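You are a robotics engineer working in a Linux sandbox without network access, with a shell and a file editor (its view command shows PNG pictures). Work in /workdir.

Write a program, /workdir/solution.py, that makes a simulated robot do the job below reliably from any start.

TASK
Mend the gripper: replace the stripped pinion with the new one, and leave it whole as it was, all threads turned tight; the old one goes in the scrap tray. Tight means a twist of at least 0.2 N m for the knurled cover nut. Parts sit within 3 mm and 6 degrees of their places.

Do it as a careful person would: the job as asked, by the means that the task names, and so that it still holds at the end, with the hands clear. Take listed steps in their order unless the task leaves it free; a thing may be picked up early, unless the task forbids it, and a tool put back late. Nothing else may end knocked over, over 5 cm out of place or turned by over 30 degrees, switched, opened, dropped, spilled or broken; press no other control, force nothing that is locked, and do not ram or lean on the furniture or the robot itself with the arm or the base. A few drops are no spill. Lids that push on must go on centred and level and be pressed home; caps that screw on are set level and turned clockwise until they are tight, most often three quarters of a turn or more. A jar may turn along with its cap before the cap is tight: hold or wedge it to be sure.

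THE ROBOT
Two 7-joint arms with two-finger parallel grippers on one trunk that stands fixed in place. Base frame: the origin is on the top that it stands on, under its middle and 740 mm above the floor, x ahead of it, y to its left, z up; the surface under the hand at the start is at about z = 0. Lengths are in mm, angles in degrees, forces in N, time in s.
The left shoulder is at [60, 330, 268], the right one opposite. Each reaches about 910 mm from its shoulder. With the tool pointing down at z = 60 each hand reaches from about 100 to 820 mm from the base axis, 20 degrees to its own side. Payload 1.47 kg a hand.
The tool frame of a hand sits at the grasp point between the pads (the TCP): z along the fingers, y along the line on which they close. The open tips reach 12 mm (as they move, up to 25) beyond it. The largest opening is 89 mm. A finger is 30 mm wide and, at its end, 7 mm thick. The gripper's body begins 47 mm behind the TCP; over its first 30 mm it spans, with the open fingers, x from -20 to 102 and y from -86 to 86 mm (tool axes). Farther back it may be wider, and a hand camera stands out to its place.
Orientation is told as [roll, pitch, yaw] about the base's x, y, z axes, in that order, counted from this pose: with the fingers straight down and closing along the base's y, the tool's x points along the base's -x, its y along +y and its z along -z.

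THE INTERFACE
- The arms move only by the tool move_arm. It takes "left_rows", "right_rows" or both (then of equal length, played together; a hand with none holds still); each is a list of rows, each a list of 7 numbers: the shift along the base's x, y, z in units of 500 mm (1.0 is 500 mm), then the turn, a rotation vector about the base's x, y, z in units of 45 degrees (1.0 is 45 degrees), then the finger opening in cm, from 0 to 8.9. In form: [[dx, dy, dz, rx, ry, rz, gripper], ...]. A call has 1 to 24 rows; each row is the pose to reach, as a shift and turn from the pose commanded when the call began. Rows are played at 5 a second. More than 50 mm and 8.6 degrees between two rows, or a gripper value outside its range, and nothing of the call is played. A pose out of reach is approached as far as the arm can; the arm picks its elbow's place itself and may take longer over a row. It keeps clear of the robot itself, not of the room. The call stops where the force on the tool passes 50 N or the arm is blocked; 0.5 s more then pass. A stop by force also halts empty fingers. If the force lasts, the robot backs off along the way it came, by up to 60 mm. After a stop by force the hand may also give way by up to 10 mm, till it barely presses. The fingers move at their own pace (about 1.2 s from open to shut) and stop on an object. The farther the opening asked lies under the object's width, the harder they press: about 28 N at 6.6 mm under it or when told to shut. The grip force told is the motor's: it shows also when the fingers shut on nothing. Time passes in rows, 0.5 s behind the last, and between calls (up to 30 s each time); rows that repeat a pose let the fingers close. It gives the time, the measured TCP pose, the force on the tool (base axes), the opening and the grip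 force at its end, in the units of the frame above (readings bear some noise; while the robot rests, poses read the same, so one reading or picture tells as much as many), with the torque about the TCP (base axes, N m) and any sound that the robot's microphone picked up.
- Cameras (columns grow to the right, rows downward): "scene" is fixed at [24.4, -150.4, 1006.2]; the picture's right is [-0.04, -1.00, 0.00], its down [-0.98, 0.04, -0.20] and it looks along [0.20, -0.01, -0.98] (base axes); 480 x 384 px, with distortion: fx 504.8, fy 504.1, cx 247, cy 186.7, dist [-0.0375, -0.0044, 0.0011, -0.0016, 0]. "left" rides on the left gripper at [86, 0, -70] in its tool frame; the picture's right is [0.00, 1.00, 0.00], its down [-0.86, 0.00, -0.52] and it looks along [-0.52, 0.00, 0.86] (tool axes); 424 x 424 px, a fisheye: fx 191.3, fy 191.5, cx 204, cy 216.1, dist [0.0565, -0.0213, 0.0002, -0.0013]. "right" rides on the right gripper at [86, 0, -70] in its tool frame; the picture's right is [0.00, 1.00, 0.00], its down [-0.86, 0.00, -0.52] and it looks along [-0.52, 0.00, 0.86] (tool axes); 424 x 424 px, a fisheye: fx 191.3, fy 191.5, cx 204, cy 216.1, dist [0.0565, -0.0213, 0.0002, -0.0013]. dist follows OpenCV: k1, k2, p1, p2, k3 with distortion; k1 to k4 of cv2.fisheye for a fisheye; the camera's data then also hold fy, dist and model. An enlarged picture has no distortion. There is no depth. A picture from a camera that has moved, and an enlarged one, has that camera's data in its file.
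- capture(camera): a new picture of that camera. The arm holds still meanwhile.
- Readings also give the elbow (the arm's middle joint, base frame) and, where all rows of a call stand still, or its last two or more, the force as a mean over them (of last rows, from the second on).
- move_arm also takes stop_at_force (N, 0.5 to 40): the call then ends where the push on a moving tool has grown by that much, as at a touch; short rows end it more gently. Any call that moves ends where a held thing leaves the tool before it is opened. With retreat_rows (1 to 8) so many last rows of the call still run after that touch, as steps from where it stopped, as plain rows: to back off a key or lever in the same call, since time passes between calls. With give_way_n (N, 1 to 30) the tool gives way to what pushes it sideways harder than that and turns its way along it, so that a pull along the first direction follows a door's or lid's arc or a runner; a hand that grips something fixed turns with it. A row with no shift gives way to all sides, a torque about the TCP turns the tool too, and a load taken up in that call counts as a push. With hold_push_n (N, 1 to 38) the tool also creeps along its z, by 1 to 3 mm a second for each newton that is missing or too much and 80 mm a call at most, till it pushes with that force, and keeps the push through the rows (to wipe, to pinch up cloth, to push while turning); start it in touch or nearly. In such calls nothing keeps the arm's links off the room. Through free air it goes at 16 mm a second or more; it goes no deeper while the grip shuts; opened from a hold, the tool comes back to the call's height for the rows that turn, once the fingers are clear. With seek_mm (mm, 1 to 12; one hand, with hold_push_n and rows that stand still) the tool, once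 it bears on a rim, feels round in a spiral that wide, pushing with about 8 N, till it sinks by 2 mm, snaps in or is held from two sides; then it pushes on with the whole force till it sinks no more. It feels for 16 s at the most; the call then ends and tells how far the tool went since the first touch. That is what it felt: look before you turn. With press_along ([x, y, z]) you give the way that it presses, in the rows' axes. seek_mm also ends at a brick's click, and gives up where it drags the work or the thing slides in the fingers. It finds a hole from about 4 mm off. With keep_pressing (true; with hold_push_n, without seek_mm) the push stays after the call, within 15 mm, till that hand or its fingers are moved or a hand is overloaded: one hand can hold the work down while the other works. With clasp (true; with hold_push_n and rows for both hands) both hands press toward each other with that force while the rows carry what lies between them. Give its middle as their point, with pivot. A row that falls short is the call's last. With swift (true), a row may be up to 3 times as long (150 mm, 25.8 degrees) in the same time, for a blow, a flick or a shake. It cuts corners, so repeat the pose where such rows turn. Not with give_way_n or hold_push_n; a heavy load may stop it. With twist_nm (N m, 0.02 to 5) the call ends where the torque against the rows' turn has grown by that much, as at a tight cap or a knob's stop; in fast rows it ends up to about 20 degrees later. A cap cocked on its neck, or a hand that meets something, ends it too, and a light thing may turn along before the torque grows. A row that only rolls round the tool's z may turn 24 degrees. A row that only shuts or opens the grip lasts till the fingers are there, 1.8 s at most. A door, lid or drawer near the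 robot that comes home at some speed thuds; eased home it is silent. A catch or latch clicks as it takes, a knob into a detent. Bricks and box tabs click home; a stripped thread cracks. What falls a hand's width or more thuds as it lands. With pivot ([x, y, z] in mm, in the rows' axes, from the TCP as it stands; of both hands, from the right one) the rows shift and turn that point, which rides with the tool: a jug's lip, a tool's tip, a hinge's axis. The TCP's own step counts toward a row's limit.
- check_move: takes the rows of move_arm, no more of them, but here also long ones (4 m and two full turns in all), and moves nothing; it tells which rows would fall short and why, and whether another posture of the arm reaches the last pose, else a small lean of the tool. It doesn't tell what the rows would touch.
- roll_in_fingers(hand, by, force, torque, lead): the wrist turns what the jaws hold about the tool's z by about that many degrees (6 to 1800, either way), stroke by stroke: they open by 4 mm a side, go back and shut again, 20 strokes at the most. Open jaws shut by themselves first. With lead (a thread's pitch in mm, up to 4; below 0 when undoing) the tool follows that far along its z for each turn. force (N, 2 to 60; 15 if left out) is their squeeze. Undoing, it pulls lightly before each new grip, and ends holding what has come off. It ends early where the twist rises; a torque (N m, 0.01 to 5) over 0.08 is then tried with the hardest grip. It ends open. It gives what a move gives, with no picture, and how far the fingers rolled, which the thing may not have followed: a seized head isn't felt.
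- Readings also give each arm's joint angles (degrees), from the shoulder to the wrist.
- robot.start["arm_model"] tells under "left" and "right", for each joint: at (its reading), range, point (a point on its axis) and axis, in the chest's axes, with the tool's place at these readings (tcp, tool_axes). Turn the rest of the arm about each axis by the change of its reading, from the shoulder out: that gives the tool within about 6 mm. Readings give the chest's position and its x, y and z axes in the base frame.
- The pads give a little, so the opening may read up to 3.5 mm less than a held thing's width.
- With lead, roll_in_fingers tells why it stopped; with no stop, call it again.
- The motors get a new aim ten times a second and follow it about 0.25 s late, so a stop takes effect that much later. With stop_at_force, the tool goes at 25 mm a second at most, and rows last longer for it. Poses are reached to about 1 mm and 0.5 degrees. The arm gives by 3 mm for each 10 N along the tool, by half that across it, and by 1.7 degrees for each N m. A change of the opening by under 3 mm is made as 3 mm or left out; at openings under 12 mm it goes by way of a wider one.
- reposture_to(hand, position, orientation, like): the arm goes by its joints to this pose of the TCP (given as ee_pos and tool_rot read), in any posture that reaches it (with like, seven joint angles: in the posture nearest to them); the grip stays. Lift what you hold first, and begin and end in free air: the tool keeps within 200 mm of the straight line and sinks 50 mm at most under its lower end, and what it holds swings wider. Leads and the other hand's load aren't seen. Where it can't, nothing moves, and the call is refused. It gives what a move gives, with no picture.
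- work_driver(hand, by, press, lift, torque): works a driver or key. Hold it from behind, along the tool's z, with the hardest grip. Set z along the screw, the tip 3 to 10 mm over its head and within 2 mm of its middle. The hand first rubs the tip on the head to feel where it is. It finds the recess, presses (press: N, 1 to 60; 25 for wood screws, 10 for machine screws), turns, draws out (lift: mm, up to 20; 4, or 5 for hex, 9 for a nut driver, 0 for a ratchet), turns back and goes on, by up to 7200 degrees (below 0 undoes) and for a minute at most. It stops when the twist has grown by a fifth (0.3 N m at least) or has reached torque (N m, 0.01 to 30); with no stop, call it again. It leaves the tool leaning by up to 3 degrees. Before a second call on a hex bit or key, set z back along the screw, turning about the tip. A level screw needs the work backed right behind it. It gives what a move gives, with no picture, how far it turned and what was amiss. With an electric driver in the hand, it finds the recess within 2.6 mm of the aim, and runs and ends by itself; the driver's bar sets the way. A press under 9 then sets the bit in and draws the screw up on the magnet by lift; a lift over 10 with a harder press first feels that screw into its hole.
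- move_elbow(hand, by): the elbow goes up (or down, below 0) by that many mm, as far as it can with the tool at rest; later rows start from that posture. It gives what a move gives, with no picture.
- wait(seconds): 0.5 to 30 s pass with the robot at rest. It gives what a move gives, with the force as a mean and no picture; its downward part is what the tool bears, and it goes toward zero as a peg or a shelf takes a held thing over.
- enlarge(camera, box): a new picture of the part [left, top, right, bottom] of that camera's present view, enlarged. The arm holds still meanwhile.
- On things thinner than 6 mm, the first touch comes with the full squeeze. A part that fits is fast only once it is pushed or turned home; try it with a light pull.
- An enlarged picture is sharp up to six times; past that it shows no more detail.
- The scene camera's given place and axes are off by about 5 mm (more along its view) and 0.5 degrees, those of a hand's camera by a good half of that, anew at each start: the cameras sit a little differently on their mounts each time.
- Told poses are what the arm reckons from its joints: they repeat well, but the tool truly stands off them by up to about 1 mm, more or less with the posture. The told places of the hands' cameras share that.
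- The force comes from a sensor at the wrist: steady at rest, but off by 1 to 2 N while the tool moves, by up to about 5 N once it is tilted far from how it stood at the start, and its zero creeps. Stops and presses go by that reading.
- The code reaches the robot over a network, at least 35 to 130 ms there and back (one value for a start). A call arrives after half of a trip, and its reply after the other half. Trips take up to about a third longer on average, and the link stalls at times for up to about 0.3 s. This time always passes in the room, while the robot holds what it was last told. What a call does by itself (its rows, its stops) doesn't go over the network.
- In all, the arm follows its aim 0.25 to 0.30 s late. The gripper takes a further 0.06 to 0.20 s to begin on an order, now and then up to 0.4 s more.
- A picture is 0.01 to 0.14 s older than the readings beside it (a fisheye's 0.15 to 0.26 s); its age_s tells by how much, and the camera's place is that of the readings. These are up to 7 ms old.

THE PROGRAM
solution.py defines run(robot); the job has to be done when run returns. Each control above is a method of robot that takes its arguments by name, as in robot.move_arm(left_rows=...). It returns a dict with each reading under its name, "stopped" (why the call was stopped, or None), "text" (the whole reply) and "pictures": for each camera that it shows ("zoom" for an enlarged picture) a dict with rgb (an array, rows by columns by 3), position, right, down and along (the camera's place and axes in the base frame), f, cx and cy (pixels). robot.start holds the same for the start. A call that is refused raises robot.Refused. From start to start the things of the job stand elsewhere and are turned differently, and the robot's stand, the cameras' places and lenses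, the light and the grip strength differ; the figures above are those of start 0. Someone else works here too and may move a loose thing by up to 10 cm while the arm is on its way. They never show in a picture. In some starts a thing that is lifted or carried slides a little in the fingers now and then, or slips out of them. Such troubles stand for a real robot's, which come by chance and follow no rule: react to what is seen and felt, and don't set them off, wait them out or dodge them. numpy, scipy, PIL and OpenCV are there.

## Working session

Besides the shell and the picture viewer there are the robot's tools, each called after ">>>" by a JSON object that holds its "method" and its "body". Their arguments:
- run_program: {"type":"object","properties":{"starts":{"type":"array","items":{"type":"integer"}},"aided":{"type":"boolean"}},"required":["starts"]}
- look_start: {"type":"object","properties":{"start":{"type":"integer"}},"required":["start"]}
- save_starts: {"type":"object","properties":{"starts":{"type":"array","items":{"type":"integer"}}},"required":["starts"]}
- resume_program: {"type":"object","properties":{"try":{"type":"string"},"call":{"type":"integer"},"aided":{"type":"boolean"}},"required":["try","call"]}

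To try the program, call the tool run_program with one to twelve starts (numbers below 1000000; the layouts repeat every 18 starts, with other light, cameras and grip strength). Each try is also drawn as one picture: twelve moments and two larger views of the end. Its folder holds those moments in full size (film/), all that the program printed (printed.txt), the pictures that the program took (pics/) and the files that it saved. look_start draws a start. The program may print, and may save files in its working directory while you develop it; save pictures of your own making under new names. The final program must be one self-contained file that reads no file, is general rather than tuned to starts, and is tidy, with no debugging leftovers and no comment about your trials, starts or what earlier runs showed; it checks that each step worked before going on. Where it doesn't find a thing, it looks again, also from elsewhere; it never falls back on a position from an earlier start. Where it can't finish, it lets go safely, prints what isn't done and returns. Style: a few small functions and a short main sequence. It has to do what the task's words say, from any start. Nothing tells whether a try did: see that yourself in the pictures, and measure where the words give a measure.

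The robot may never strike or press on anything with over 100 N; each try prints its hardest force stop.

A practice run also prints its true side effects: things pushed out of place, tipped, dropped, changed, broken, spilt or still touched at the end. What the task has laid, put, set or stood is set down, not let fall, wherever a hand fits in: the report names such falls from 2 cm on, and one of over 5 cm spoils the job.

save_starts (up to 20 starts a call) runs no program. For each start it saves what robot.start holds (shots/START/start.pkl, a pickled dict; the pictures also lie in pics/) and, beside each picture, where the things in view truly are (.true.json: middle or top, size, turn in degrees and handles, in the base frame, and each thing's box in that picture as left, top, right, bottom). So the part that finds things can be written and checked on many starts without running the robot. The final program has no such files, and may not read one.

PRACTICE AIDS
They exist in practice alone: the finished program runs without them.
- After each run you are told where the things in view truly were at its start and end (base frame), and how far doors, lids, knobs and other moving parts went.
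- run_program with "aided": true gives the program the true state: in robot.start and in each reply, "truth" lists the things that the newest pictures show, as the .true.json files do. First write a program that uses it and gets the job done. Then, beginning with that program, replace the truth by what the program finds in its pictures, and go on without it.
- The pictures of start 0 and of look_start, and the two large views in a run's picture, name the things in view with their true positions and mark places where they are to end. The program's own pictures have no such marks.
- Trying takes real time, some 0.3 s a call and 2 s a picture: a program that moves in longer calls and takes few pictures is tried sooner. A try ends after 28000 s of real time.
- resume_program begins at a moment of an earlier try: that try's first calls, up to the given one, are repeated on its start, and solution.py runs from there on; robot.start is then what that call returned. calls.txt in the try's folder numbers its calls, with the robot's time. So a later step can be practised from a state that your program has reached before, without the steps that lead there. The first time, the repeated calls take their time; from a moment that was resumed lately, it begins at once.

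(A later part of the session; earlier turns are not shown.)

>>> {"method": "run_program", "body": {"starts": [61,63,66,67,69,71], "aided": true}}

```text
start 61: the program crashed; ended at 1141 s after 815 calls; force stops 0; side effects: none; picture: runs/037_start61/film.png
truly, at the start (base frame, mm): gripper jaw middle [248.0, -2.0, 105.0], turned -90.0 degrees; gripper jaw middle [262.0, -58.0, 105.0], turned 90.0 degrees; new pinion middle [348.0, -253.0, 13.0], turned 173.0 degrees; gear cover middle [255.0, -30.0, 91.0], turned -90.0 degrees; knurled cover nut middle [208.0, -30.0, 93.0], turned -90.0 degrees; knurled cover nut middle [302.0, -30.0, 93.0], turned -90.0 degrees; stripped pinion middle [255.0, -30.0, 83.0], turned -90.0 degrees; scrap top [299.0, 114.0, 4.0], turned -169.0 degrees; leaflet middle [519.0, 52.0, 133.0], turned -92.0 degrees; scrap tray middle [299.0, 114.0, 14.0], turned -169.0 degrees
truly, at the end (base frame, mm): gripper jaw middle [248.0, -2.0, 105.0], turned -90.0 degrees; gripper jaw middle [262.0, -59.0, 105.0], turned 90.0 degrees; new pinion middle [-65.0, 115.0, 13.0], turned -26.0 degrees; gear cover middle [115.0, -50.0, 10.0], turned 127.0 degrees; knurled cover nut middle [95.0, -130.0, 8.0], turned 118.0 degrees; knurled cover nut middle [176.0, -210.0, 8.0], turned 107.0 degrees; stripped pinion middle [299.0, 113.0, 17.0], turned 173.0 degrees; scrap top [299.0, 114.0, 4.0], turned -169.0 degrees; scrap tray middle [299.0, 114.0, 14.0], turned -169.0 degrees
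Traceback (most recent call last):
  File "solution.py", line 1657, in run
    torture(bench, bench.old); torture(bench, bench.new)
                               ~~~~~~~^^^^^^^^^^^^^^^^^^
  File "solution.py", line 1642, in torture
    carry(bench, hand, part, (to_tray if part is bench.old else set_aside) if k == count - 1 else lambda b, h: see_hold(h) or set_aside(b, h) and False)
    ~~~~~^^^^^^^^^^^^^^^^^^^^^^^^^^^^^^^^^^^^^^^^^^^^^^^^^^^^^^^^^^^^^^^^^^^^^^^^^^^^^^^^^^^^^^^^^^^^^^^^^^^^^^^^^^^^^^^^^^^^^^^^^^^^^^^^^^^^^^^^^^^^^^^
  File "solution.py", line 1210, in carry
    take(bench, hand, part)
    ~~~~^^^^^^^^^^^^^^^^^^^
  File "solution.py", line 1198, in take
    with_helper(bench, part, set_between)
    ~~~~~~~~~~~^^^^^^^^^^^^^^^^^^^^^^^^^^
  File "solution.py", line 1221, in with_helper
    withdraw(bench, bench.worker)
    ~~~~~~~~^^^^^^^^^^^^^^^^^^^^^
  File "solution.py", line 928, in withdraw
    travel(bench, hand, chain.from_iterable(ranked(bench, hand, any_yaw(place, 45)) for place in places))
    ~~~~~~^^^^^^^^^^^^^^^^^^^^^^^^^^^^^^^^^^^^^^^^^^^^^^^^^^^^^^^^^^^^^^^^^^^^^^^^^^^^^^^^^^^^^^^^^^^^^^^
  File "solution.py", line 905, in travel
    verdict = hand.check([*route, near, goal])
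  File "solution.py", line 630, in check
    return self.robot.check_move(**self.rows(path))['text']
           ~~~~~~~~~~~~~~~~~~~~~^^^^^^^^^^^^^^^^^^^
  File "solution.py", line 1533, in call
    dev_trace(); raise Watchdog()
                 ^^^^^^^^^^^^^^^^
<run_path>.Watchdog

start 63: the program crashed; ended at 667 s after 498 calls; force stops 0; side effects: none; picture: runs/037_start63/film.png
truly, at the start (base frame, mm): gripper jaw middle [248.0, -2.0, 105.0], turned -90.0 degrees; gripper jaw middle [262.0, -58.0, 105.0], turned 90.0 degrees; new pinion middle [275.0, -145.0, 13.0], turned 44.0 degrees; gear cover middle [255.0, -30.0, 91.0], turned -90.0 degrees; knurled cover nut middle [208.0, -30.0, 93.0], turned -90.0 degrees; knurled cover nut middle [302.0, -30.0, 93.0], turned -90.0 degrees; stripped pinion middle [255.0, -30.0, 83.0], turned -90.0 degrees; scrap top [283.0, 155.0, 4.0], turned -72.0 degrees; leaflet middle [518.0, 5.0, 133.0], turned -85.0 degrees; scrap tray middle [283.0, 155.0, 14.0], turned -72.0 degrees
truly, at the end (base frame, mm): gripper jaw middle [248.0, -2.0, 105.0], turned -90.0 degrees; gripper jaw middle [262.0, -58.0, 105.0], turned 90.0 degrees; new pinion middle [275.0, -145.0, 13.0], turned 44.0 degrees; gear cover middle [115.0, -50.0, 10.0], turned 127.0 degrees; knurled cover nut middle [94.0, -130.0, 8.0], turned 116.0 degrees; knurled cover nut middle [175.0, -210.0, 8.0], turned 108.0 degrees; stripped pinion middle [359.0, -159.0, 13.0], turned -8.0 degrees; scrap top [283.0, 155.0, 4.0], turned -72.0 degrees; leaflet middle [518.0, 5.0, 133.0], turned -85.0 degrees; scrap tray middle [283.0, 155.0, 14.0], turned -72.0 degrees
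n.py", line 1642, in torture
    carry(bench, hand, part, (to_tray if part is bench.old else set_aside) if k == count - 1 else lambda b, h: see_hold(h) or set_aside(b, h) and False)
    ~~~~~^^^^^^^^^^^^^^^^^^^^^^^^^^^^^^^^^^^^^^^^^^^^^^^^^^^^^^^^^^^^^^^^^^^^^^^^^^^^^^^^^^^^^^^^^^^^^^^^^^^^^^^^^^^^^^^^^^^^^^^^^^^^^^^^^^^^^^^^^^^^^^^
  File "solution.py", line 1212, in carry
    set_aside(bench, hand)
    ~~~~~~~~~^^^^^^^^^^^^^
  File "solution.py", line 1262, in set_aside
    return set_down(bench, hand, goal)
  File "solution.py", line 1242, in set_down
    hand.follow(backed(hand.stop, 50))
    ~~~~~~~~~~~^^^^^^^^^^^^^^^^^^^^^^^
  File "solution.py", line 646, in follow
    return any(self.play(path[k:k + 24], **guards) for k in range(0, len(path), 24))
  File "solution.py", line 646, in <genexpr>
    return any(self.play(path[k:k + 24], **guards) for k in range(0, len(path), 24))
               ~~~~~~~~~^^^^^^^^^^^^^^^^^^^^^^^^^^
  File "solution.py", line 1623, in torture_play
    return _play(self, path, **guards)
  File "solution.py", line 641, in play
    raise Trouble(f"the {self.side} arm was held up: {reply['stopped'] or 'out of reach'}")
<run_path>.Trouble: the left arm was held up: out of reach

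During handling of the above exception, another exception occurred:

Traceback (most recent call last):
  File "solution.py", line 1657, in run
    torture(bench, bench.old); torture(bench, bench.new)
    ~~~~~~~^^^^^^^^^^^^^^^^^^
  File "solution.py", line 1647, in torture
    hand.fingers(min(hand.width + 10, 89)); hand.follow(backed(hand.stop, 20), stop_at_force=10)
                                            ~~~~~~~~~~~^^^^^^^^^^^^^^^^^^^^^^^^^^^^^^^^^^^^^^^^^
  File "solution.py", line 646, in follow
    return any(self.play(path[k:k + 24], **guards) for k in range(0, len(path), 24))
  File "solution.py", line 646, in <genexpr>
    return any(self.play(path[k:k + 24], **guards) for k in range(0, len(path), 24))
               ~~~~~~~~~^^^^^^^^^^^^^^^^^^^^^^^^^^
  File "solution.py", line 1623, in torture_play
    return _play(self, path, **guards)
  File "solution.py", line 641, in play
    raise Trouble(f"the {self.side} arm was held up: {reply['stopped'] or 'out of reach'}")
<run_path>.Trouble: the left arm was held up: out of reach

start 66: the program crashed; ended at 1429 s after 1373 calls; force stops 0; side effects: gr pinion worn was dropped, not set down; picture: runs/037_start66/film.png
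truly, at the start (base frame, mm): gripper jaw middle [248.0, -2.0, 105.0], turned -90.0 degrees; gripper jaw middle [262.0, -58.0, 105.0], turned 90.0 degrees; new pinion middle [277.0, -258.0, 13.0], turned -123.0 degrees; gear cover middle [255.0, -30.0, 91.0], turned -90.0 degrees; knurled cover nut middle [208.0, -30.0, 93.0], turned -90.0 degrees; knurled cover nut middle [302.0, -30.0, 93.0], turned -90.0 degrees; stripped pinion middle [255.0, -30.0, 83.0], turned -90.0 degrees; scrap top [284.0, 185.0, 4.0], turned -77.0 degrees; leaflet middle [538.0, -44.0, 133.0], turned -88.0 degrees; scrap tray middle [284.0, 185.0, 14.0], turned -77.0 degrees
truly, at the end (base frame, mm): gripper jaw middle [248.0, -2.0, 105.0], turned -90.0 degrees; gripper jaw middle [262.0, -58.0, 105.0], turned 90.0 degrees; new pinion middle [516.0, 385.0, 13.0], turned -45.0 degrees; gear cover middle [176.0, -211.0, 10.0], turned 105.0 degrees; knurled cover nut middle [95.0, -131.0, 8.0], turned 116.0 degrees; knurled cover nut middle [435.0, 270.0, 8.0], turned -158.0 degrees; stripped pinion middle [131.0, 145.0, 13.0], turned 17.0 degrees; scrap top [284.0, 185.0, 4.0], turned -77.0 degrees; scrap tray middle [284.0, 185.0, 14.0], turned -77.0 degrees
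failed stripped pinion the scrap tray is not to be found
Traceback (most recent call last):
  File "solution.py", line 1657, in run
    torture(bench, bench.old); torture(bench, bench.new)
                               ~~~~~~~^^^^^^^^^^^^^^^^^^
  File "solution.py", line 1642, in torture
    carry(bench, hand, part, (to_tray if part is bench.old else set_aside) if k == count - 1 else lambda b, h: see_hold(h) or set_aside(b, h) and False)
    ~~~~~^^^^^^^^^^^^^^^^^^^^^^^^^^^^^^^^^^^^^^^^^^^^^^^^^^^^^^^^^^^^^^^^^^^^^^^^^^^^^^^^^^^^^^^^^^^^^^^^^^^^^^^^^^^^^^^^^^^^^^^^^^^^^^^^^^^^^^^^^^^^^^^
  File "solution.py", line 1210, in carry
    take(bench, hand, part)
    ~~~~^^^^^^^^^^^^^^^^^^^
  File "solution.py", line 1200, in take
    if pick_up(bench, hand, part):
       ~~~~~~~^^^^^^^^^^^^^^^^^^^
  File "solution.py", line 1178, in pick_up
    if part.pose.tilt > 0.1 or not reach_for(bench, hand, part):
                                   ~~~~~~~~~^^^^^^^^^^^^^^^^^^^
  File "solution.py", line 1142, in reach_for
    goal = travel(bench, hand, grips(), hover=50, but=part)
  File "solution.py", line 905, in travel
    verdict = hand.check([*route, near, goal])
  File "solution.py", line 630, in check
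    return self.robot.check_move(**self.rows(path))['text']
           ~~~~~~~~~~~~~~~~~~~~~^^^^^^^^^^^^^^^^^^^
  File "solution.py", line 1533, in call
    dev_trace(); raise Watchdog()
                 ^^^^^^^^^^^^^^^^
<run_path>.Watchdog

start 67: the program ran to its end; ended at 1176 s after 930 calls; force stops 0; side effects: gr pinion worn was dropped, not set down; pressed on wally- with the arm or base; picture: runs/037_start67/film.png
truly, at the start (base frame, mm): gripper jaw middle [283.0, -74.0, 105.0], turned -45.0 degrees; gripper jaw middle [333.0, -103.0, 105.0], turned 135.0 degrees; new pinion middle [470.0, -236.0, 13.0], turned 134.0 degrees; gear cover middle [308.0, -88.0, 91.0], turned -45.0 degrees; knurled cover nut middle [274.0, -122.0, 93.0], turned -45.0 degrees; knurled cover nut middle [341.0, -55.0, 93.0], turned -45.0 degrees; stripped pinion middle [308.0, -88.0, 83.0], turned -45.0 degrees; scrap top [155.0, 110.0, 4.0], turned -49.0 degrees; leaflet middle [562.0, 15.0, 133.0], turned -54.0 degrees
truly, at the end (base frame, mm): gripper jaw middle [283.0, -74.0, 105.0], turned -45.0 degrees; gripper jaw middle [332.0, -103.0, 105.0], turned 135.0 degrees; new pinion middle [308.0, 231.0, 13.0], turned 98.0 degrees; gear cover middle [468.0, -149.0, 10.0], turned -61.0 degrees; knurled cover nut middle [168.0, -190.0, 8.0], turned 159.0 degrees; knurled cover nut middle [128.0, -89.0, 8.0], turned 149.0 degrees; stripped pinion middle [164.0, 107.0, 16.0], turned 150.0 degrees; scrap top [155.0, 110.0, 4.0], turned -49.0 degrees; scrap tray middle [155.0, 110.0, 14.0], turned -49.0 degrees; leaflet middle [562.0, 15.0, 133.0], turned -54.0 degrees
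the cover slipped out of the fingers
failed stripped pinion the left arm was held up: stopped in row 1 (left hand): the arm was blocked (forearm on something outside); the commanded pose is now the measured one

start 69: the program ran to its end; ended at 1270 s after 1016 calls; force stops 1, the hardest at 50 N; side effects: none; picture: runs/037_start69/film.png
truly, at the start (base frame, mm): gripper jaw middle [248.0, -2.0, 105.0], turned -90.0 degrees; gripper jaw middle [262.0, -58.0, 105.0], turned 90.0 degrees; new pinion middle [321.0, -225.0, 13.0], turned 101.0 degrees; gear cover middle [255.0, -30.0, 91.0], turned -90.0 degrees; knurled cover nut middle [208.0, -30.0, 93.0], turned -90.0 degrees; knurled cover nut middle [302.0, -30.0, 93.0], turned -90.0 degrees; stripped pinion middle [255.0, -30.0, 83.0], turned -90.0 degrees; scrap top [255.0, 227.0, 4.0], turned -118.0 degrees; leaflet middle [489.0, -49.0, 133.0], turned -97.0 degrees; scrap tray middle [255.0, 227.0, 14.0], turned -118.0 degrees
truly, at the end (base frame, mm): gripper jaw middle [248.0, -2.0, 105.0], turned -90.0 degrees; gripper jaw middle [262.0, -58.0, 105.0], turned 90.0 degrees; new pinion middle [186.0, -67.0, 13.0], turned -3.0 degrees; gear cover middle [435.0, 289.0, 10.0], turned 0.0 degrees; knurled cover nut middle [96.0, -131.0, 8.0], turned 117.0 degrees; knurled cover nut middle [175.0, -209.0, 8.0], turned 106.0 degrees; stripped pinion middle [254.0, 225.0, 17.0], turned -134.0 degrees; scrap top [255.0, 227.0, 4.0], turned -118.0 degrees; leaflet middle [489.0, -49.0, 133.0], turned -97.0 degrees; scrap tray middle [255.0, 227.0, 14.0], turned -118.0 degrees
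the new pinion slipped out of the fingers
the new pinion slipped out of the fingers
failed new pinion the left arm was held up: stopped in row 3 (left hand): the force on the tool passed its limit at 50 N (the readings are from after the stop); the commanded pose is now the measured one

start 71: the program crashed; ended at 1673 s after 1327 calls; force stops 0; side effects: gr pinion on the floor; picture: runs/037_start71/film.png
truly, at the start (base frame, mm): gripper jaw middle [248.0, -102.0, 105.0], turned -90.0 degrees; gripper jaw middle [262.0, -158.0, 105.0], turned 90.0 degrees; new pinion middle [116.0, -142.0, 13.0], turned -38.0 degrees; gear cover middle [255.0, -130.0, 91.0], turned -90.0 degrees; knurled cover nut middle [208.0, -130.0, 93.0], turned -90.0 degrees; knurled cover nut middle [302.0, -130.0, 93.0], turned -90.0 degrees; stripped pinion middle [255.0, -130.0, 83.0], turned -90.0 degrees; scrap top [355.0, -31.0, 4.0], turned 94.0 degrees; leaflet middle [530.0, -189.0, 133.0], turned -89.0 degrees; scrap tray middle [355.0, -31.0, 14.0], turned 94.0 degrees
truly, at the end (base frame, mm): gripper jaw middle [248.0, -102.0, 105.0], turned -90.0 degrees; gripper jaw middle [262.0, -158.0, 105.0], turned 90.0 degrees; gear cover middle [436.0, 149.0, 10.0], turned -25.0 degrees; knurled cover nut middle [173.0, 50.0, 8.0], turned -180.0 degrees; knurled cover nut middle [295.0, 150.0, 8.0], turned 158.0 degrees; stripped pinion middle [356.0, -28.0, 17.0], turned 68.0 degrees; scrap top [356.0, -29.0, 4.0], turned 94.0 degrees; scrap tray middle [356.0, -29.0, 14.0], turned 94.0 degrees; leaflet middle [530.0, -189.0, 133.0], turned -89.0 degrees
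the stripped pinion slipped out of the fingers
Traceback (most recent call last):
  File "solution.py", line 1657, in run
    torture(bench, bench.old); torture(bench, bench.new)
                               ~~~~~~~^^^^^^^^^^^^^^^^^^
  File "solution.py", line 1642, in torture
    carry(bench, hand, part, (to_tray if part is bench.old else set_aside) if k == count - 1 else lambda b, h: see_hold(h) or set_aside(b, h) and False)
    ~~~~~^^^^^^^^^^^^^^^^^^^^^^^^^^^^^^^^^^^^^^^^^^^^^^^^^^^^^^^^^^^^^^^^^^^^^^^^^^^^^^^^^^^^^^^^^^^^^^^^^^^^^^^^^^^^^^^^^^^^^^^^^^^^^^^^^^^^^^^^^^^^^^^
  File "solution.py", line 1210, in carry
    take(bench, hand, part)
    ~~~~^^^^^^^^^^^^^^^^^^^
  File "solution.py", line 1200, in take
    if pick_up(bench, hand, part):
       ~~~~~~~^^^^^^^^^^^^^^^^^^^
  File "solution.py", line 1183, in pick_up
    if not hand.reaches(part.pose.place) or not locate(bench, hand, part):
                                                ~~~~~~^^^^^^^^^^^^^^^^^^^
  File "solution.py", line 1052, in locate
    centre = densest(*colour_masks(bench, hand, part, centre, 160), 2 * kind.half[1], places)
                      ~~~~~~~~~~~~^^^^^^^^^^^^^^^^^^^^^^^^^^^^^^^^
  File "solution.py", line 1033, in colour_masks
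    pics = views_round(bench, hand, centre, radius, **viewpoint)
  File "solution.py", line 972, in views_round
    travel(bench, hand, [hand.stop_at(pose) for pose in poses if hand.reaches(pose.place)
    ~~~~~~^^^^^^^^^^^^^^^^^^^^^^^^^^^^^^^^^^^^^^^^^^^^^^^^^^^^^^^^^^^^^^^^^^^^^^^^^^^^^^^
  File "solution.py", line 905, in travel
    verdict = hand.check([*route, near, goal])
  File "solution.py", line 630, in check
    return self.robot.check_move(**self.rows(path))['text']
           ~~~~~~~~~~~~~~~~~~~~~^^^^^^^^^^^^^^^^^^^
  File "solution.py", line 1533, in call
    dev_trace(); raise Watchdog()
                 ^^^^^^^^^^^^^^^^
<run_path>.Watchdog
```

```bash
cd /workdir; for s in 61 63 66; do echo "== $s"; grep -E 'CAL|DEVDROP|RESULT|LYING|DENSEST|SLIPPED|NOTICED|Refused|passed its limit|blocked' runs/037_start$s/log.txt | cut -c1-260; echo "failed checks: $(grep -c ' check\]' runs/037_start$s/log.txt)"; done
```

```text
== 61
CAL [-2.25 -2.12 -5.13  0.11  0.1   0.12] [254.56 -30.34 101.  ] 89.9 tray [303.73 112.35  14.  ] leaflet [523.87  51.9  119.14]
NOTICED new pinion None [ 346.36 -256.94   26.  ]
NOTICED nut [  94.25 -130.04   15.  ] [ 163.56 -173.34   15.  ]
DEVDROP cover [236.23 -41.11 160.35  89.74   0.  ]
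SLIPPED cover [217.5 -52.1 184.6  89.7  -0. ]
NOTICED nut [ 163.56 -173.34   15.  ] [  93.56 -130.34   15.  ]
DENSEST [232.5 -47.1  95. ] [0.64 0.63 0.62 0.59]
LYING lie020 cover centre [239.37 -52.92  99.75] tilt 27.32 axis [-0.06 -0.45  0.89] yaw -98.14 low 79.69 shares [0.96 0.95 0.93 0.94] [-2696.35 -2331.58 -2510.84] TRUE [239.0, -52.0] top 118.0 yaw -98.0 tilt 24
RESULT ok cover 169
DEVDROP stripped pinion [208.29 -10.26 145.74  92.43   0.  ]
SLIPPED stripped pinion [182.    5.2 145.2  93.5  -0. ]
DENSEST [202.   80.2  15. ] [0.65 0.63 0.4  0.53]
LYING lie028 stripped pinion centre [205.42  82.07  13.23] tilt 0.73 axis [-0.01 -0.    1.  ] yaw -9.46 low -0.0 shares [0.78 0.83 0.78 0.68] [-354.17 -283.86 -224.4 ] TRUE [205.0, 83.0] top 26.0 yaw 168.0 tilt 0
RESULT ok stripped pinion 121
DEVDROP stripped pinion [173.69  11.5  130.53 102.24   0.  ]
SLIPPED stripped pinion [158.   22.8  76.3 101.8  -0. ]
DENSEST [173.    7.8   5. ] [0.61 0.58 0.57 0.61]
LYING lie033 stripped pinion centre [175.45   9.87  13.2 ] tilt 0.66 axis [-0.01  0.01  1.  ] yaw 3.85 low 0.0 shares [0.81 0.7  0.78 0.74] [-355.1  -274.88 -237.9 ] TRUE [176.0, 10.0] top 26.0 yaw -64.0 tilt 0
RESULT ok stripped pinion 147
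DEVDROP new pinion [190.04   1.22 145.33 112.65   0.  ]
SLIPPED new pinion [165.6  18.1 111.2 109.6   0. ]
DENSEST [270.6 -66.9  70. ] [0.38 0.29 0.11 0.23]
LYING lie043 new pinion centre [255.22 -91.05  86.07] tilt 90.96 axis [ 0.1  -1.   -0.02] yaw 5.9 low 68.21 shares [0.   0.01 0.   0.  ] [166.53 110.05 202.66] TRUE [-65.0, 115.0] top 26.0 yaw -26.0 tilt 0
failed checks: 0
== 63
CAL [ 1.33 -4.14 -2.55  0.04 -0.04 -0.03] [255.4 -29.9 101. ] 89.83 tray [289.1  153.45  14.  ] leaflet [524.17   1.34 119.14]
NOTICED new pinion None [ 273.4 -152.9   26. ]
NOTICED nut [  95.51 -129.51   15.  ] [ 163.4 -166.9   15. ]
NOTICED new pinion [ 273.4 -152.9   26. ] [ 283.4 -134.9   26. ]
DEVDROP cover [183.97 -57.39 154.9  105.81   0.  ]
SLIPPED cover [162.9 -63.2 139.4 110.   -0. ]
NOTICED nut [ 163.4 -166.9   15. ] [  94.4 -129.9   15. ]
NOTICED cover [162.9 -63.2  20. ] [ 38.9 -62.4  20. ]
RESULT ok cover 109
DEVDROP stripped pinion [302.55 -34.77 145.95  95.05   0.  ]
SLIPPED stripped pinion [332.5 -34.8 145.5  97.9   0. ]
DENSEST [ 347.5 -159.8   55. ] [0.06 0.07 0.16 0.66]
DENSEST [ 345.4 -196.9   15. ] [0.63 0.67 0.64 0.55]
LYING lie030 stripped pinion centre [ 346.38 -191.7    14.69] tilt 115.34 axis [-0.11  0.9  -0.43] yaw -57.53 low 0.0 shares [0.93 0.82 0.75 0.85] [-372.04 -436.66 -363.7 ] TRUE [346.0, -192.0] top 40.0 yaw -9.0 tilt 114
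RESULT failed stripped pinion the left arm was held up: out of reach
failed checks: 0
== 66
CAL [-0.27 -0.75  1.71  0.1  -0.05  0.02] [254.79 -29.79 101.  ] 90.06 tray [282.4  185.02  14.  ] leaflet [536.84 -44.95 119.14]
NOTICED new pinion None [ 276.79 -261.79   26.  ]
DEVDROP cover [238.23 -91.09 185.13  84.83   0.  ]
SLIPPED cover [ 227.5 -117.   184.6   82.6   -0. ]
DENSEST [247.5 -82.  120. ] [0.65 0.59 0.28 0.35]
LYING lie020 cover centre [240.08 -85.91 137.09] tilt 63.86 axis [-0.89 -0.07  0.44] yaw 94.32 low 80.39 shares [0.93 0.47 0.7  0.39] [ -551.53 -1075.07  -554.7 ] TRUE [240.0, -86.0] top 193.0 yaw -86.0 tilt 63
NOTICED cover [ 174.51 -208.61   20.  ] [ 177.57 -290.53   20.  ]
RESULT ok cover 237
DEVDROP stripped pinion [254.1 -30.2 200.   89.7  -0. ]
SLIPPED stripped pinion [315.7   1.9 200.1  89.7   0. ]
DENSEST [250.7 -58.1  80. ] [0.8  0.81 0.85 0.18]
LYING lie033 stripped pinion centre [246.99 -56.46  88.28] tilt 5.69 axis [ 0.06 -0.08  1.  ] yaw -36.73 low 73.56 shares [0.88 0.85 0.91 0.85] [-526.46 -500.17 -516.06] TRUE [247.0, -58.0] top 100.0 yaw -100.0 tilt 0
RESULT ok stripped pinion 148
DEVDROP stripped pinion [255.6 -30.6 180.5  98.    0. ]
SLIPPED stripped pinion [296.9 -10.5 200.3  97.    0. ]
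DENSEST [251.9 -45.5  85. ] [0.87 0.83 0.85 0.85]
LYING lie039 stripped pinion centre [252.87 -44.31  83.22] tilt 175.81 axis [ 0.07  0.01 -1.  ] yaw 84.37 low 69.68 shares [0.85 0.81 0.87 0.85] [-515.52 -517.07 -537.21] TRUE [253.0, -43.0] top 99.0 yaw 173.0 tilt 173
RESULT failed stripped pinion the scrap tray is not to be found
DEVDROP new pinion [255.1 -29.2 161.6  97.3   0. ]
SLIPPED new pinion [276.2 -20.3 200.5  97.3  -0. ]
DENSEST [256.2 -30.3  85. ] [0.95 0.94 0.94 0.97]
LYING lie046 new pinion centre [254.75 -30.06  94.4 ] tilt 0.8 axis [-0.01  0.01  1.  ] yaw -78.05 low 81.15 shares [0.97 0.96 0.93 0.95] [-709.94 -619.66 -661.02] TRUE [255.0, -30.0] top 106.0 yaw -143.0 tilt 0
RESULT ok new pinion 169
DEVDROP new pinion [276.48 -20.95 200.   100.86   0.  ]
SLIPPED new pinion [335.7  15.2 200.1  99.3  -0. ]
NOTICED new pinion [335.7  15.2  26. ] [395.59   6.81  26.  ]
DENSEST [395.59   6.81  15.  ] [0.77 0.79 0.8  0.82]
LYING lie053 new pinion centre [390.93   5.94  14.4 ] tilt 123.59 axis [-0.8  -0.22 -0.55] yaw -49.21 low 0.56 shares [0.99 0.97 0.95 0.96] [-497.5  -576.59 -515.2 ] TRUE [391.0, 6.0] top 41.0 yaw -27.0 tilt 123
failed checks: 330
```

```bash
cd /workdir; for s in 67 69 71; do echo "== $s"; grep -E 'CAL|DEVDROP|RESULT|LYING|DENSEST|SLIPPED|NOTICED|Refused|passed its limit|blocked' runs/037_start$s/log.txt | cut -c1-260; echo "failed checks: $(grep -c ' check\]' runs/037_start$s/log.txt)"; done
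```

```text
== 67
CAL [-1.19 -1.96 -2.11 -0.19  0.02  0.  ] [307.68 -88.7  101.  ] 135.18 tray [157.19 108.23  14.  ] leaflet [564.76  15.88 119.14]
NOTICED new pinion None [ 472.18 -239.2    26.  ]
DEVDROP cover [314.07 -95.67 184.85 135.63   0.  ]
SLIPPED cover [ 334.3 -116.5  184.8  136.3    0. ]
DENSEST [309.3 -86.5  80. ] [0.59 0.61 0.61 0.61]
LYING lie020 cover centre [308.19 -89.07  91.08] tilt 1.68 axis [-0.03  0.01  1.  ] yaw -45.07 low 79.64 shares [0.9  0.94 0.95 0.92] [-2753.32 -2009.3  -2736.3 ] TRUE [308.0, -88.0] top 101.0 yaw -45.0 tilt 0
SLIPPED cover [ 438.7 -161.5   73.6  138.3   -0. ]
NOTICED cover [ 438.7 -161.5   20. ] [ 413.22 -167.57   20.  ]
RESULT ok cover 209
DEVDROP stripped pinion [308.5  -88.1  180.83 135.2    0.  ]
SLIPPED stripped pinion [315.7 -71.7 199.8 146.6   0. ]
DENSEST [305.7 -86.7  75. ] [0.8  0.82 0.74 0.82]
LYING lie031 stripped pinion centre [307.76 -88.75  83.84] tilt 3.81 axis [-0.05 -0.04  1.  ] yaw -86.45 low 69.68 shares [0.83 0.76 0.76 0.77] [-452.45 -440.31 -436.1 ] TRUE [307.0, -89.0] top 96.0 yaw -46.0 tilt 0
RESULT ok stripped pinion 149
DEVDROP stripped pinion [307.9  -88.4  180.67 127.2    0.  ]
SLIPPED stripped pinion [315.3 -71.8 200.  140.5  -0. ]
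DENSEST [ 325.3 -101.8   85. ] [0.9  0.81 0.75 0.88]
LYING lie037 stripped pinion centre [ 327.02 -106.53   85.8 ] tilt 104.65 axis [ 0.69 -0.68 -0.25] yaw 114.17 low 69.23 shares [0.86 0.92 0.91 0.92] [-490.57 -510.78 -471.82] TRUE [326.0, -106.0] top 111.0 yaw -169.0 tilt 107
  [661 l n10 o0 ] t=840.0 [80.7, 86.1, 202.8] r=[0.1, 21.7, 131.0] w=35.5 g=24.1 F=[0.8, -0.2, -0.1] Tz=-0.05 J=[88, -67, 11, 172, -6, 59, 47] j7=46.6 E=[40, 579, 430] the left forearm leant on something, up to 169 N stopped in row 1 (left hand): the arm was b
<run_path>.Trouble: the left arm was held up: stopped in row 1 (left hand): the arm was blocked (forearm on something outside); the commanded pose is now the measured one
RESULT failed stripped pinion the left arm was held up: stopped in row 1 (left hand): the arm was blocked (forearm on something outside); the commanded pose is now the measured one
DEVDROP new pinion [335.26   1.71 113.65 131.23   0.  ]
SLIPPED new pinion [337.7  17.3  76.9 133.1  -0. ]
DENSEST [342.7   2.3  10. ] [0.76 0.74 0.76 0.76]
LYING lie047 new pinion centre [342.27   0.39  13.87] tilt 2.83 axis [ 0.02 -0.04  1.  ] yaw 92.74 low -0.0 shares [0.89 0.89 0.   0.93] [-287.3  -229.   -168.09] TRUE [342.0, 1.0] top 26.0 yaw -177.0 tilt 0
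RESULT ok new pinion 114
DEVDROP new pinion [327.67 -44.37 145.44 125.18   0.  ]
SLIPPED new pinion [332.8 -20.4 146.2 127.7  -0. ]
NOTICED new pinion [332.8 -20.4  26. ] [327.68  64.3   26.  ]
RESULT ok new pinion 57
failed checks: 0
== 69
CAL [2.39 0.02 8.78 0.07 0.21 0.06] [255.23 -30.38 101.  ] 90.17 tray [250.65 225.34  14.  ] leaflet [487.11 -54.7  119.14]
NOTICED new pinion None [ 322.23 -228.38   26.  ]
DEVDROP cover [257.46 -11.32 184.95  92.97   0.  ]
SLIPPED cover [260.3  45.2 185.   97.6  -0. ]
DENSEST [265.3 -29.8  80. ] [0.58 0.59 0.6  0.46]
LYING lie020 cover centre [254.88 -29.91  91.02] tilt 0.3 axis [-0.    0.01  1.  ] yaw 89.89 low 80.86 shares [0.94 0.93 0.94 0.94] [-2798.04 -1937.95 -2778.02] TRUE [255.0, -30.0] top 101.0 yaw -90.0 tilt 0
RESULT ok cover 176
DEVDROP stripped pinion [175.47 -48.61 146.11  78.63   0.  ]
SLIPPED stripped pinion [158.1 -50.1 107.7  76.3  -0. ]
DENSEST [178.1 -50.1   5. ] [0.63 0.6  0.57 0.5 ]
LYING lie028 stripped pinion centre [176.34 -50.06  13.6 ] tilt 1.96 axis [-0.02  0.03  1.  ] yaw 78.16 low 0.0 shares [0.83 0.81 0.81 0.71] [-448.1  -343.74 -296.45] TRUE [176.0, -50.0] top 26.0 yaw -102.0 tilt 0
RESULT ok stripped pinion 112
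DEVDROP stripped pinion [217.08 -14.29 144.2   91.77   0.  ]
SLIPPED stripped pinion [191.1   0.8 144.1  92.9   0. ]
DENSEST [231.1   0.8  85. ] [0.9  0.89 0.81 0.85]
LYING lie033 stripped pinion centre [230.     2.84  94.16] tilt 5.03 axis [0.09 0.01 1.  ] yaw 98.53 low 79.63 shares [0.82 0.85 0.8  0.82] [-535.46 -517.68 -510.92] TRUE [229.0, 3.0] top 108.0 yaw -59.0 tilt 3
RESULT ok stripped pinion 125
DEVDROP new pinion [169.74  12.52 115.51 102.7    0.  ]
SLIPPED new pinion [154.7  25.4  76.2 102.2   0. ]
RESULT ok new pinion 30
DEVDROP new pinion [176.01   7.98 130.86 110.7    0.  ]
SLIPPED new pinion [156.8  22.4  92.4 108.2  -0. ]
NOTICED new pinion [156.8  22.4  26. ] [186.83 -26.18  26.  ]
DENSEST [181.83 -21.18  20.  ] [0.76 0.67 0.28 0.65]
LYING lie045 new pinion centre [184.95 -27.2   14.18] tilt 119.46 axis [ 0.26 -0.83 -0.49] yaw 63.89 low 0.0 shares [0.86 0.97 0.9  0.7 ] [-303.63 -360.29 -332.01] TRUE [184.0, -27.0] top 42.0 yaw 173.0 tilt 123
SLIPPED new pinion [174.2 -24.7  45.9  29.9 -20. ]
DENSEST [184.2 -19.7  20. ] [0.78 0.68 0.31 0.67]
LYING lie047 new pinion centre [187.73 -24.7   14.36] tilt 123.05 axis [ 0.42 -0.72 -0.55] yaw 99.71 low 0.68 shares [0.85 0.97 0.96 0.63] [-319.08 -364.51 -331.24] TRUE [188.0, -25.0] top 41.0 yaw -171.0 tilt 123
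SLIPPED new pinion [176.3 -16.1  73.4 164.7   0. ]
NOTICED new pinion [176.3 -16.1  26. ] [192.23 -65.38  26.  ]
DENSEST [187.23 -65.38  15.  ] [0.75 0.76 0.76 0.63]
LYING lie050 new pinion centre [186.54 -61.55  14.35] tilt 120.91 axis [-0.07  0.85 -0.51] yaw 5.33 low 0.45 shares [0.93 0.89 0.85 0.81] [-400.67 -459.7  -428.92] TRUE [186.0, -61.0] top 36.0 yaw 4.0 tilt 123
  [1013 l n24 o46 ] t=1266.3 [175.9, -68.1, 76.0] r=[0.9, -19.5, -0.3] w=45.6 g=0.2 F=[-0.3, 0.2, 0.0] Tz=-0.04 J=[64, 5, 17, 141, -36, 38, -71] j7=-70.8 E=[80, 256, 556] stopped in row 3 (left hand): the force on the tool passed its limit at 50 N (the reading
<run_path>.Trouble: the left arm was held up: stopped in row 3 (left hand): the force on the tool passed its limit at 50 N (the readings are from after the stop); the commanded pose is now the measured one
RESULT failed new pinion the left arm was held up: stopped in row 3 (left hand): the force on the tool passed its limit at 50 N (the readings are from after the stop); the commanded pose is now the measured one
failed checks: 3
== 71
CAL [ 1.81 -0.9  -3.76 -0.23  0.06 -0.04] [ 255.08 -129.89  101.  ] 90.01 tray [354.58 -32.95  14.  ] leaflet [ 528.42 -190.44  119.14]
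NOTICED new pinion None [ 114.08 -141.89   26.  ]
DEVDROP cover [ 255.4 -130.7  200.    90.5   -0. ]
SLIPPED cover [ 298.3 -103.1  199.6  105.1    0. ]
DENSEST [ 263.3 -133.1   95. ] [0.59 0.64 0.62 0.58]
LYING lie020 cover centre [ 257.77 -137.73  102.47] tilt 20.43 axis [ 0.14 -0.32  0.94] yaw -85.25 low 79.05 shares [0.94 0.96 0.94 0.94] [-2893.24 -2425.94 -2852.62] TRUE [257.0, -138.0] top 126.0 yaw -85.0 tilt 19
RESULT ok cover 160
DEVDROP stripped pinion [ 295.07 -111.31  145.23   94.84    0.  ]
SLIPPED stripped pinion [350.9 -76.6 131.3 102.5   0. ]
DENSEST [ 295.9 -111.6   80. ] [0.8  0.85 0.89 0.75]
LYING lie028 stripped pinion centre [ 295.08 -112.1    93.78] tilt 5.43 axis [0.09 0.02 1.  ] yaw -112.74 low 79.16 shares [0.97 0.92 0.97 0.95] [-610.7  -560.1  -576.63] TRUE [296.0, -112.0] top 107.0 yaw -86.0 tilt 0
RESULT ok stripped pinion 150
SLIPPED stripped pinion [377.7  66.8  77.3 132.5  -0. ]
DENSEST [367.7 121.8   5. ] [0.62 0.63 0.62 0.59]
LYING lie034 stripped pinion centre [368.18 123.3   13.01] tilt 0.02 axis [ 0. -0.  1.] yaw -164.54 low 0.0 shares [0.82 0.8  0.8  0.81] [-506.28 -388.92 -319.37] TRUE [368.0, 123.0] top 26.0 yaw -50.0 tilt 0
DENSEST [308.19  88.29   5.  ] [0.59 0.61 0.65 0.65]
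LYING lie038 stripped pinion centre [308.19  88.77  13.05] tilt 0.17 axis [-0.  0.  1.] yaw -169.75 low 0.0 shares [0.82 0.8  0.8  0.81] [-506.29 -367.68 -295.6 ] TRUE [308.0, 89.0] top 26.0 yaw -57.0 tilt 0
DEVDROP stripped pinion [ 314.65 -100.23  151.49  112.95    0.  ]
SLIPPED stripped pinion [350.8 -75.7 119.5 117.5   0. ]
DENSEST [325.8   4.3  10. ] [0.72 0.76 0.74 0.71]
LYING lie042 stripped pinion centre [327.29   2.8   17.3 ] tilt 0.95 axis [0.01 0.01 1.  ] yaw 92.48 low 4.0 shares [0.7  0.6  0.82 0.82] [-395.74 -344.12 -273.61] TRUE [328.0, 3.0] top 30.0 yaw 26.0 tilt 0
RESULT ok stripped pinion 134
DEVDROP new pinion [ 185.3  -134.29  145.73   90.09    0.  ]
SLIPPED new pinion [ 162.6 -131.7  122.4   90.    -0. ]
DENSEST [ 52.6 -31.7  55. ] [0.17 0.36 0.39 0.3 ]
LYING lie052 new pinion centre [ 33.36 -11.14  74.4 ] tilt 57.86 axis [-0.38  0.76  0.53] yaw 73.68 low 52.28 shares [0.79 0.99 0.98 0.99] [ 8.26  7.95 11.45] TRUE [176.0, 28.0] top 42.0 yaw 67.0 tilt 90
DENSEST [176.84  22.72  15.  ] [0.65 0.53 0.65 0.64]
LYING lie054 new pinion centre [175.38  28.08  18.13] tilt 89.05 axis [-0.92  0.39  0.02] yaw 67.15 low 0.0 shares [0.88 0.76 0.64 0.89] [-364.17 -417.55 -355.81] TRUE [176.0, 28.0] top 42.0 yaw 67.0 tilt 90
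RESULT ok new pinion 272
DEVDROP new pinion [ 238.11 -131.88  144.42   95.96    0.  ]
SLIPPED new pinion [ 214.8 -133.4  144.1   93.5   -0. ]
DENSEST [ 89.8 -43.4  80. ] [0.   0.11 0.5  0.38]
LYING lie060 new pinion centre [ 65.67 -26.54  88.93] tilt 89.96 axis [-1.    0.08  0.  ] yaw 85.26 low 70.92 shares [0.   0.43 0.   0.38] [ 69.31  63.53 105.89] TRUE [-1444.0, 2449.0] top -697.0 yaw 103.0 tilt 90
DENSEST [582.83  53.55 115.  ] [0.97 0.53 0.57 0.94]
LYING lie062 new pinion centre [578.35  67.72 137.87] tilt 33.36 axis [-0.5  -0.24  0.84] yaw 108.6 low 117.21 shares [0.91 0.93 0.68 0.96] [-769.68 -763.47 -733.25] TRUE [-1444.0, 2449.0] top -697.0 yaw 103.0 tilt 90
failed checks: 1
```

```bash
cd /workdir; echo == 63; grep -n 'lie030' runs/037_start63/log.txt | cut -c1-40; awk '/lie030/{f=1} f' runs/037_start63/log.txt | cut -c1-230 | head -34; echo; echo == 63 cover;  awk '/SLIPPED cover/{f=1} f' runs/037_start63/log.txt | cut -c1-200 | head -24
```

```text
== 63
259:LYING lie030 stripped pinion centre 
LYING lie030 stripped pinion centre [ 346.38 -191.7    14.69] tilt 115.34 axis [-0.11  0.9  -0.43] yaw -57.53 low 0.0 shares [0.93 0.82 0.75 0.85] [-372.04 -436.66 -363.7 ] TRUE [346.0, -192.0] top 40.0 yaw -9.0 tilt 114
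  [472 l n1 o46 ] t=627.5 [460.8, -231.1, 199.3] r=[0.1, -0.4, -106.2] w=45.9 g=0.1 F=[-0.4, 0.1, 0.3] Tz=-0.01 J=[55, 52, -1, 44, 1, 83, 128] j7=127.8 E=[212, 115, 407]
  [475 l n21 o46 ] t=633.1 [347.0, -170.3, 83.1] r=[0.0, -29.8, -89.9] w=45.9 g=0.1 F=[-0.2, 0.1, 0.3] Tz=0.01 J=[42, 23, 19, 124, 41, 12, 109] j7=108.8 E=[167, 212, 519]
  [477 l n1 o46 ] t=634.1 [346.9, -170.5, 81.7] r=[0.0, -29.7, -90.0] w=45.9 g=0.1 F=[-0.2, 0.5, 0.2] Tz=0.01 J=[42, 23, 19, 123, 41, 12, 109] j7=108.8 E=[168, 211, 519]
  [478 l n1 o46 ] t=635.0 [347.8, -180.7, 65.8] r=[0.1, -30.5, -90.5] w=45.9 g=0.0 F=[-0.4, 0.2, 0.2] Tz=0.02 J=[41, 27, 21, 121, 43, 10, 106] j7=106.0 E=[181, 201, 508]
  [479 l n8 o46 {'stop_at_force': 6}] t=637.2 [347.1, -195.1, 38.9] r=[-0.1, -29.7, -90.0] w=45.9 g=0.2 F=[-0.1, 0.2, 0.6] Tz=0.0 J=[44, 32, 19, 118, 42, 8, 107] j7=107.4 E=[191, 181, 490]
  [480 l n1 o0 ] t=638.7 [347.2, -195.0, 39.3] r=[0.0, -29.7, -90.0] w=33.6 g=23.1 F=[-0.1, 0.4, 1.0] Tz=0.01 J=[44, 32, 19, 118, 42, 8, 107] j7=107.4 E=[191, 181, 490]
  [481 l n8 o0 {'stop_at_force': 8}] t=641.0 [347.3, -194.7, 47.2] r=[-0.1, -29.7, -90.0] w=33.6 g=23.1 F=[-0.5, 0.1, 0.2] Tz=0.03 J=[44, 31, 18, 118, 41, 9, 108] j7=108.3 E=[186, 184, 494]
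  [482 l n12 o0 {'stop_at_force': 12}] t=644.1 [347.7, -173.2, 86.8] r=[-0.1, -29.7, -90.0] w=33.6 g=22.8 F=[0.0, 0.4, 0.1] Tz=0.0 J=[43, 22, 17, 123, 41, 14, 109] j7=109.4 E=[164, 211, 520]
  [485 l n24 o0 ] t=650.2 [342.5, -178.0, 65.2] r=[0.9, 59.9, -133.2] w=33.6 g=22.8 F=[-0.1, 0.1, 0.0] Tz=-0.02 J=[86, 63, -13, 60, -36, 94, 132] j7=132.4 E=[90, 46, 354]
  [487 l n13 o0 ] t=654.2 [334.4, -188.5, 66.4] r=[0.0, 60.0, -134.9] w=33.6 g=22.7 F=[-0.2, 0.2, -0.1] Tz=-0.04 J=[73, 66, 16, 55, -58, 106, 138] j7=138.2 E=[132, 50, 340]
  [489 l n1 o0 ] t=655.7 [334.9, -187.2, 45.2] r=[0.1, 60.0, -134.8] w=33.6 g=23.1 F=[0.0, 0.3, 0.0] Tz=-0.02 J=[69, 70, 24, 54, -64, 108, 141] j7=140.7 E=[144, 50, 325]
  [492 l n2 o0 ] t=658.2 [358.0, -163.0, 41.4] r=[-0.1, 60.0, -135.0] w=33.6 g=23.4 F=[-0.5, 0.0, -0.2] Tz=-0.05 J=[65, 65, 24, 64, -65, 104, 143] j7=143.0 E=[164, 63, 349]
  [493 l n21 o0 {'stop_at_force': 3}] t=661.3 [358.4, -164.0, 26.6] r=[0.0, 60.0, -135.4] w=33.6 g=22.7 F=[-0.7, 0.2, 1.4] Tz=-0.04 J=[65, 66, 23, 63, -65, 102, 143] j7=143.4 E=[163, 61, 341] stopped in row 12 (left hand): the for
  [495 l n1 o46 ] t=663.5 [358.4, -164.0, 26.5] r=[0.0, 60.0, -135.4] w=45.9 g=0.1 F=[-0.2, 0.3, 0.7] Tz=-0.04 J=[65, 66, 23, 63, -65, 102, 143] j7=143.4 E=[163, 61, 341]
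  [496 l n2 o46 ] t=664.5 [334.3, -186.7, 46.1] r=[0.0, 60.0, -135.4] w=45.9 g=0.0 F=[-0.5, -0.1, 0.4] Tz=-0.03 J=[70, 69, 23, 55, -64, 107, 141] j7=140.6 E=[143, 51, 329] left hand out of reach, approached as far as the arm can: 
Traceback (most recent call last):
  File "solution.py", line 1642, in torture
    carry(bench, hand, part, (to_tray if part is bench.old else set_aside) if k == count - 1 else lambda b, h: see_hold(h) or set_aside(b, h) and False)
    ~~~~~^^^^^^^^^^^^^^^^^^^^^^^^^^^^^^^^^^^^^^^^^^^^^^^^^^^^^^^^^^^^^^^^^^^^^^^^^^^^^^^^^^^^^^^^^^^^^^^^^^^^^^^^^^^^^^^^^^^^^^^^^^^^^^^^^^^^^^^^^^^^^^^
  File "solution.py", line 1212, in carry
    set_aside(bench, hand)
    ~~~~~~~~~^^^^^^^^^^^^^
  File "solution.py", line 1262, in set_aside
    return set_down(bench, hand, goal)
  File "solution.py", line 1242, in set_down
    hand.follow(backed(hand.stop, 50))
    ~~~~~~~~~~~^^^^^^^^^^^^^^^^^^^^^^^
  File "solution.py", line 646, in follow
    return any(self.play(path[k:k + 24], **guards) for k in range(0, len(path), 24))
  File "solution.py", line 646, in <genexpr>
    return any(self.play(path[k:k + 24], **guards) for k in range(0, len(path), 24))
               ~~~~~~~~~^^^^^^^^^^^^^^^^^^^^^^^^^^
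  File "solution.py", line 1623, in torture_play

== 63 cover
SLIPPED cover [162.9 -63.2 139.4 110.   -0. ]
  [238 l n1 o36 ] t=330.4 [162.9, -63.2, 139.4] r=[0.3, -0.1, 110.0] w=36.1 g=0.0 F=[-0.3, 0.3, 0.3] Tz=-0.01 J=[62, -5, 13, 138, 2, 47, 4] j7=3.8 E=[62, 302, 564]
  [241 l n23 o36 ] t=335.9 [163.4, -63.2, 200.0] r=[0.0, 0.1, 109.5] w=36.1 g=0.2 F=[-0.5, 0.2, 0.4] Tz=-0.02 J=[62, -10, 13, 133, 3, 57, 2] j7=2.5 E=[48, 327, 565]
  [243 l n1 o36 ] t=336.9 [163.4, -63.2, 200.0] r=[0.0, 0.1, 109.5] w=36.1 g=0.1 F=[-0.7, 0.1, 0.4] Tz=-0.01 J=[62, -10, 13, 133, 3, 57, 2] j7=2.5 E=[48, 327, 565]
FIT fit019 cover guess [162.9 -63.2  20. ] 109.43 -> [169.67 -52.68  20.  ] 97.51 score 0.04 TRUE [40.0, -64.0] top 20.0 yaw 135.0 tilt 0
NOTICED nut [ 163.4 -166.9   15. ] [  94.4 -129.9   15. ]
NOTICED cover [162.9 -63.2  20. ] [ 38.9 -62.4  20. ]
  [250 l n21 o36 ] t=350.4 [40.8, -81.1, 200.3] r=[0.1, -20.2, 97.3] w=36.1 g=0.0 F=[-0.5, 0.1, 0.2] Tz=-0.04 J=[69, 7, 23, 112, 1, 82, 9] j7=9.4 E=[71, 243, 553]
  [252 l n1 o36 ] t=351.4 [41.4, -81.8, 200.1] r=[-0.1, -20.0, 97.6] w=36.1 g=0.0 F=[-0.6, -0.1, 0.3] Tz=-0.05 J=[69, 7, 23, 112, 0, 81, 10] j7=9.7 E=[71, 244, 553]
FIT fit020 cover guess [ 38.9 -62.4  20. ] 135.0 -> [ 40.15 -63.62  20.  ] 134.89 score 0.73 TRUE [40.0, -64.0] top 20.0 yaw 135.0 tilt 0
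  [257 l n21 o36 ] t=364.2 [50.0, -80.1, 82.2] r=[-0.2, -20.0, 120.1] w=36.1 g=0.0 F=[0.0, 0.0, 0.3] Tz=-0.01 J=[72, 15, 15, 123, 6, 60, 24] j7=24.0 E=[85, 207, 538]
  [259 l n1 o36 ] t=365.2 [49.8, -80.0, 83.1] r=[-0.2, -20.0, 120.0] w=36.1 g=0.1 F=[-0.1, 0.1, 0.3] Tz=-0.01 J=[72, 15, 15, 123, 6, 60, 24] j7=24.0 E=[85, 208, 538]
FIT fit021 cover guess [ 40.15 -63.62  20.  ] 134.89 -> [ 40.3  -62.66  20.  ] 134.97 score 0.63 TRUE [40.0, -64.0] top 20.0 yaw 135.0 tilt 0
  [262 l n1 o36 ] t=367.5 [45.6, -73.0, 63.6] r=[0.3, -19.9, 119.8] w=36.1 g=0.0 F=[-0.5, 0.2, 0.1] Tz=-0.03 J=[72, 16, 16, 126, 6, 57, 24] j7=23.7 E=[86, 203, 536]
  [263 l n8 o36 {'stop_at_force': 6}] t=369.8 [42.0, -64.4, 35.4] r=[-0.1, -19.9, 119.9] w=36.1 g=0.0 F=[-0.5, 0.2, 0.6] Tz=-0.02 J=[73, 18, 16, 128, 5, 52, 24] j7=24.3 E=[88, 192, 530]
  [264 l n1 o0 ] t=371.0 [42.1, -64.3, 35.5] r=[-0.1, -19.9, 120.4] w=26.0 g=22.5 F=[-0.2, 0.0, 0.3] Tz=-0.02 J=[73, 18, 16, 128, 6, 52, 25] j7=24.6 E=[88, 192, 530]
  [265 l n8 o0 {'stop_at_force': 8}] t=373.3 [42.0, -64.6, 44.3] r=[-0.1, -20.0, 120.4] w=26.0 g=22.3 F=[-0.3, 0.1, -0.4] Tz=-0.03 J=[72, 17, 16, 128, 6, 53, 25] j7=24.6 E=[87, 197, 533]
  [266 l n12 o0 {'stop_at_force': 12}] t=376.3 [49.9, -79.0, 87.1] r=[-0.1, -19.9, 120.5] w=26.0 g=23.2 F=[-0.2, 0.2, -0.7] Tz=-0.02 J=[71, 14, 16, 123, 6, 61, 24] j7=24.4 E=[85, 211, 540]
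  [269 l n22 o0 ] t=382.0 [119.6, -64.2, 75.1] r=[0.3, -20.1, 104.5] w=26.0 g=22.7 F=[-0.4, 0.2, -0.4] Tz=-0.03 J=[66, 15, 15, 124, -2, 62, 7] j7=6.8 E=[99, 209, 537]
  [271 l n1 o0 ] t=383.0 [119.6, -65.3, 73.3] r=[0.2, -20.1, 105.1] w=26.0 g=23.1 F=[-0.5, 0.0, -0.9] Tz=-0.04 J=[66, 16, 14, 123, -2, 62, 7] j7=7.3 E=[100, 207, 536]
  [274 l n1 o0 ] t=385.3 [115.7, -52.4, 51.1] r=[-0.1, -19.7, 105.2] w=26.0 g=22.9 F=[-0.3, 0.1, -0.4] Tz=-0.03 J=[66, 16, 15, 127, -2, 57, 8] j7=7.9 E=[100, 205, 535]
  [275 l n21 o0 {'stop_at_force': 3}] t=388.5 [116.0, -52.9, 35.5] r=[-0.1, -19.7, 105.2] w=26.0 g=22.9 F=[-0.1, -0.2, 0.4] Tz=-0.02 J=[66, 18, 14, 128, -3, 54, 8] j7=8.4 E=[104, 196, 530] stopped in 
  [277 l n1 o36 ] t=390.9 [116.0, -52.9, 35.4] r=[0.2, -20.1, 105.1] w=36.1 g=0.1 F=[-0.3, 0.2, 0.2] Tz=-0.03 J=[66, 19, 14, 127, -3, 55, 8] j7=8.0 E=[105, 195, 529]
  [278 l n2 o36 ] t=392.0 [120.6, -68.5, 82.6] r=[-0.5, -20.0, 104.8] w=36.1 g=0.2 F=[-0.2, -0.1, -0.1] Tz=-0.03 J=[66, 15, 15, 122, -3, 63, 8] j7=7.8 E=[99, 209, 537]
```

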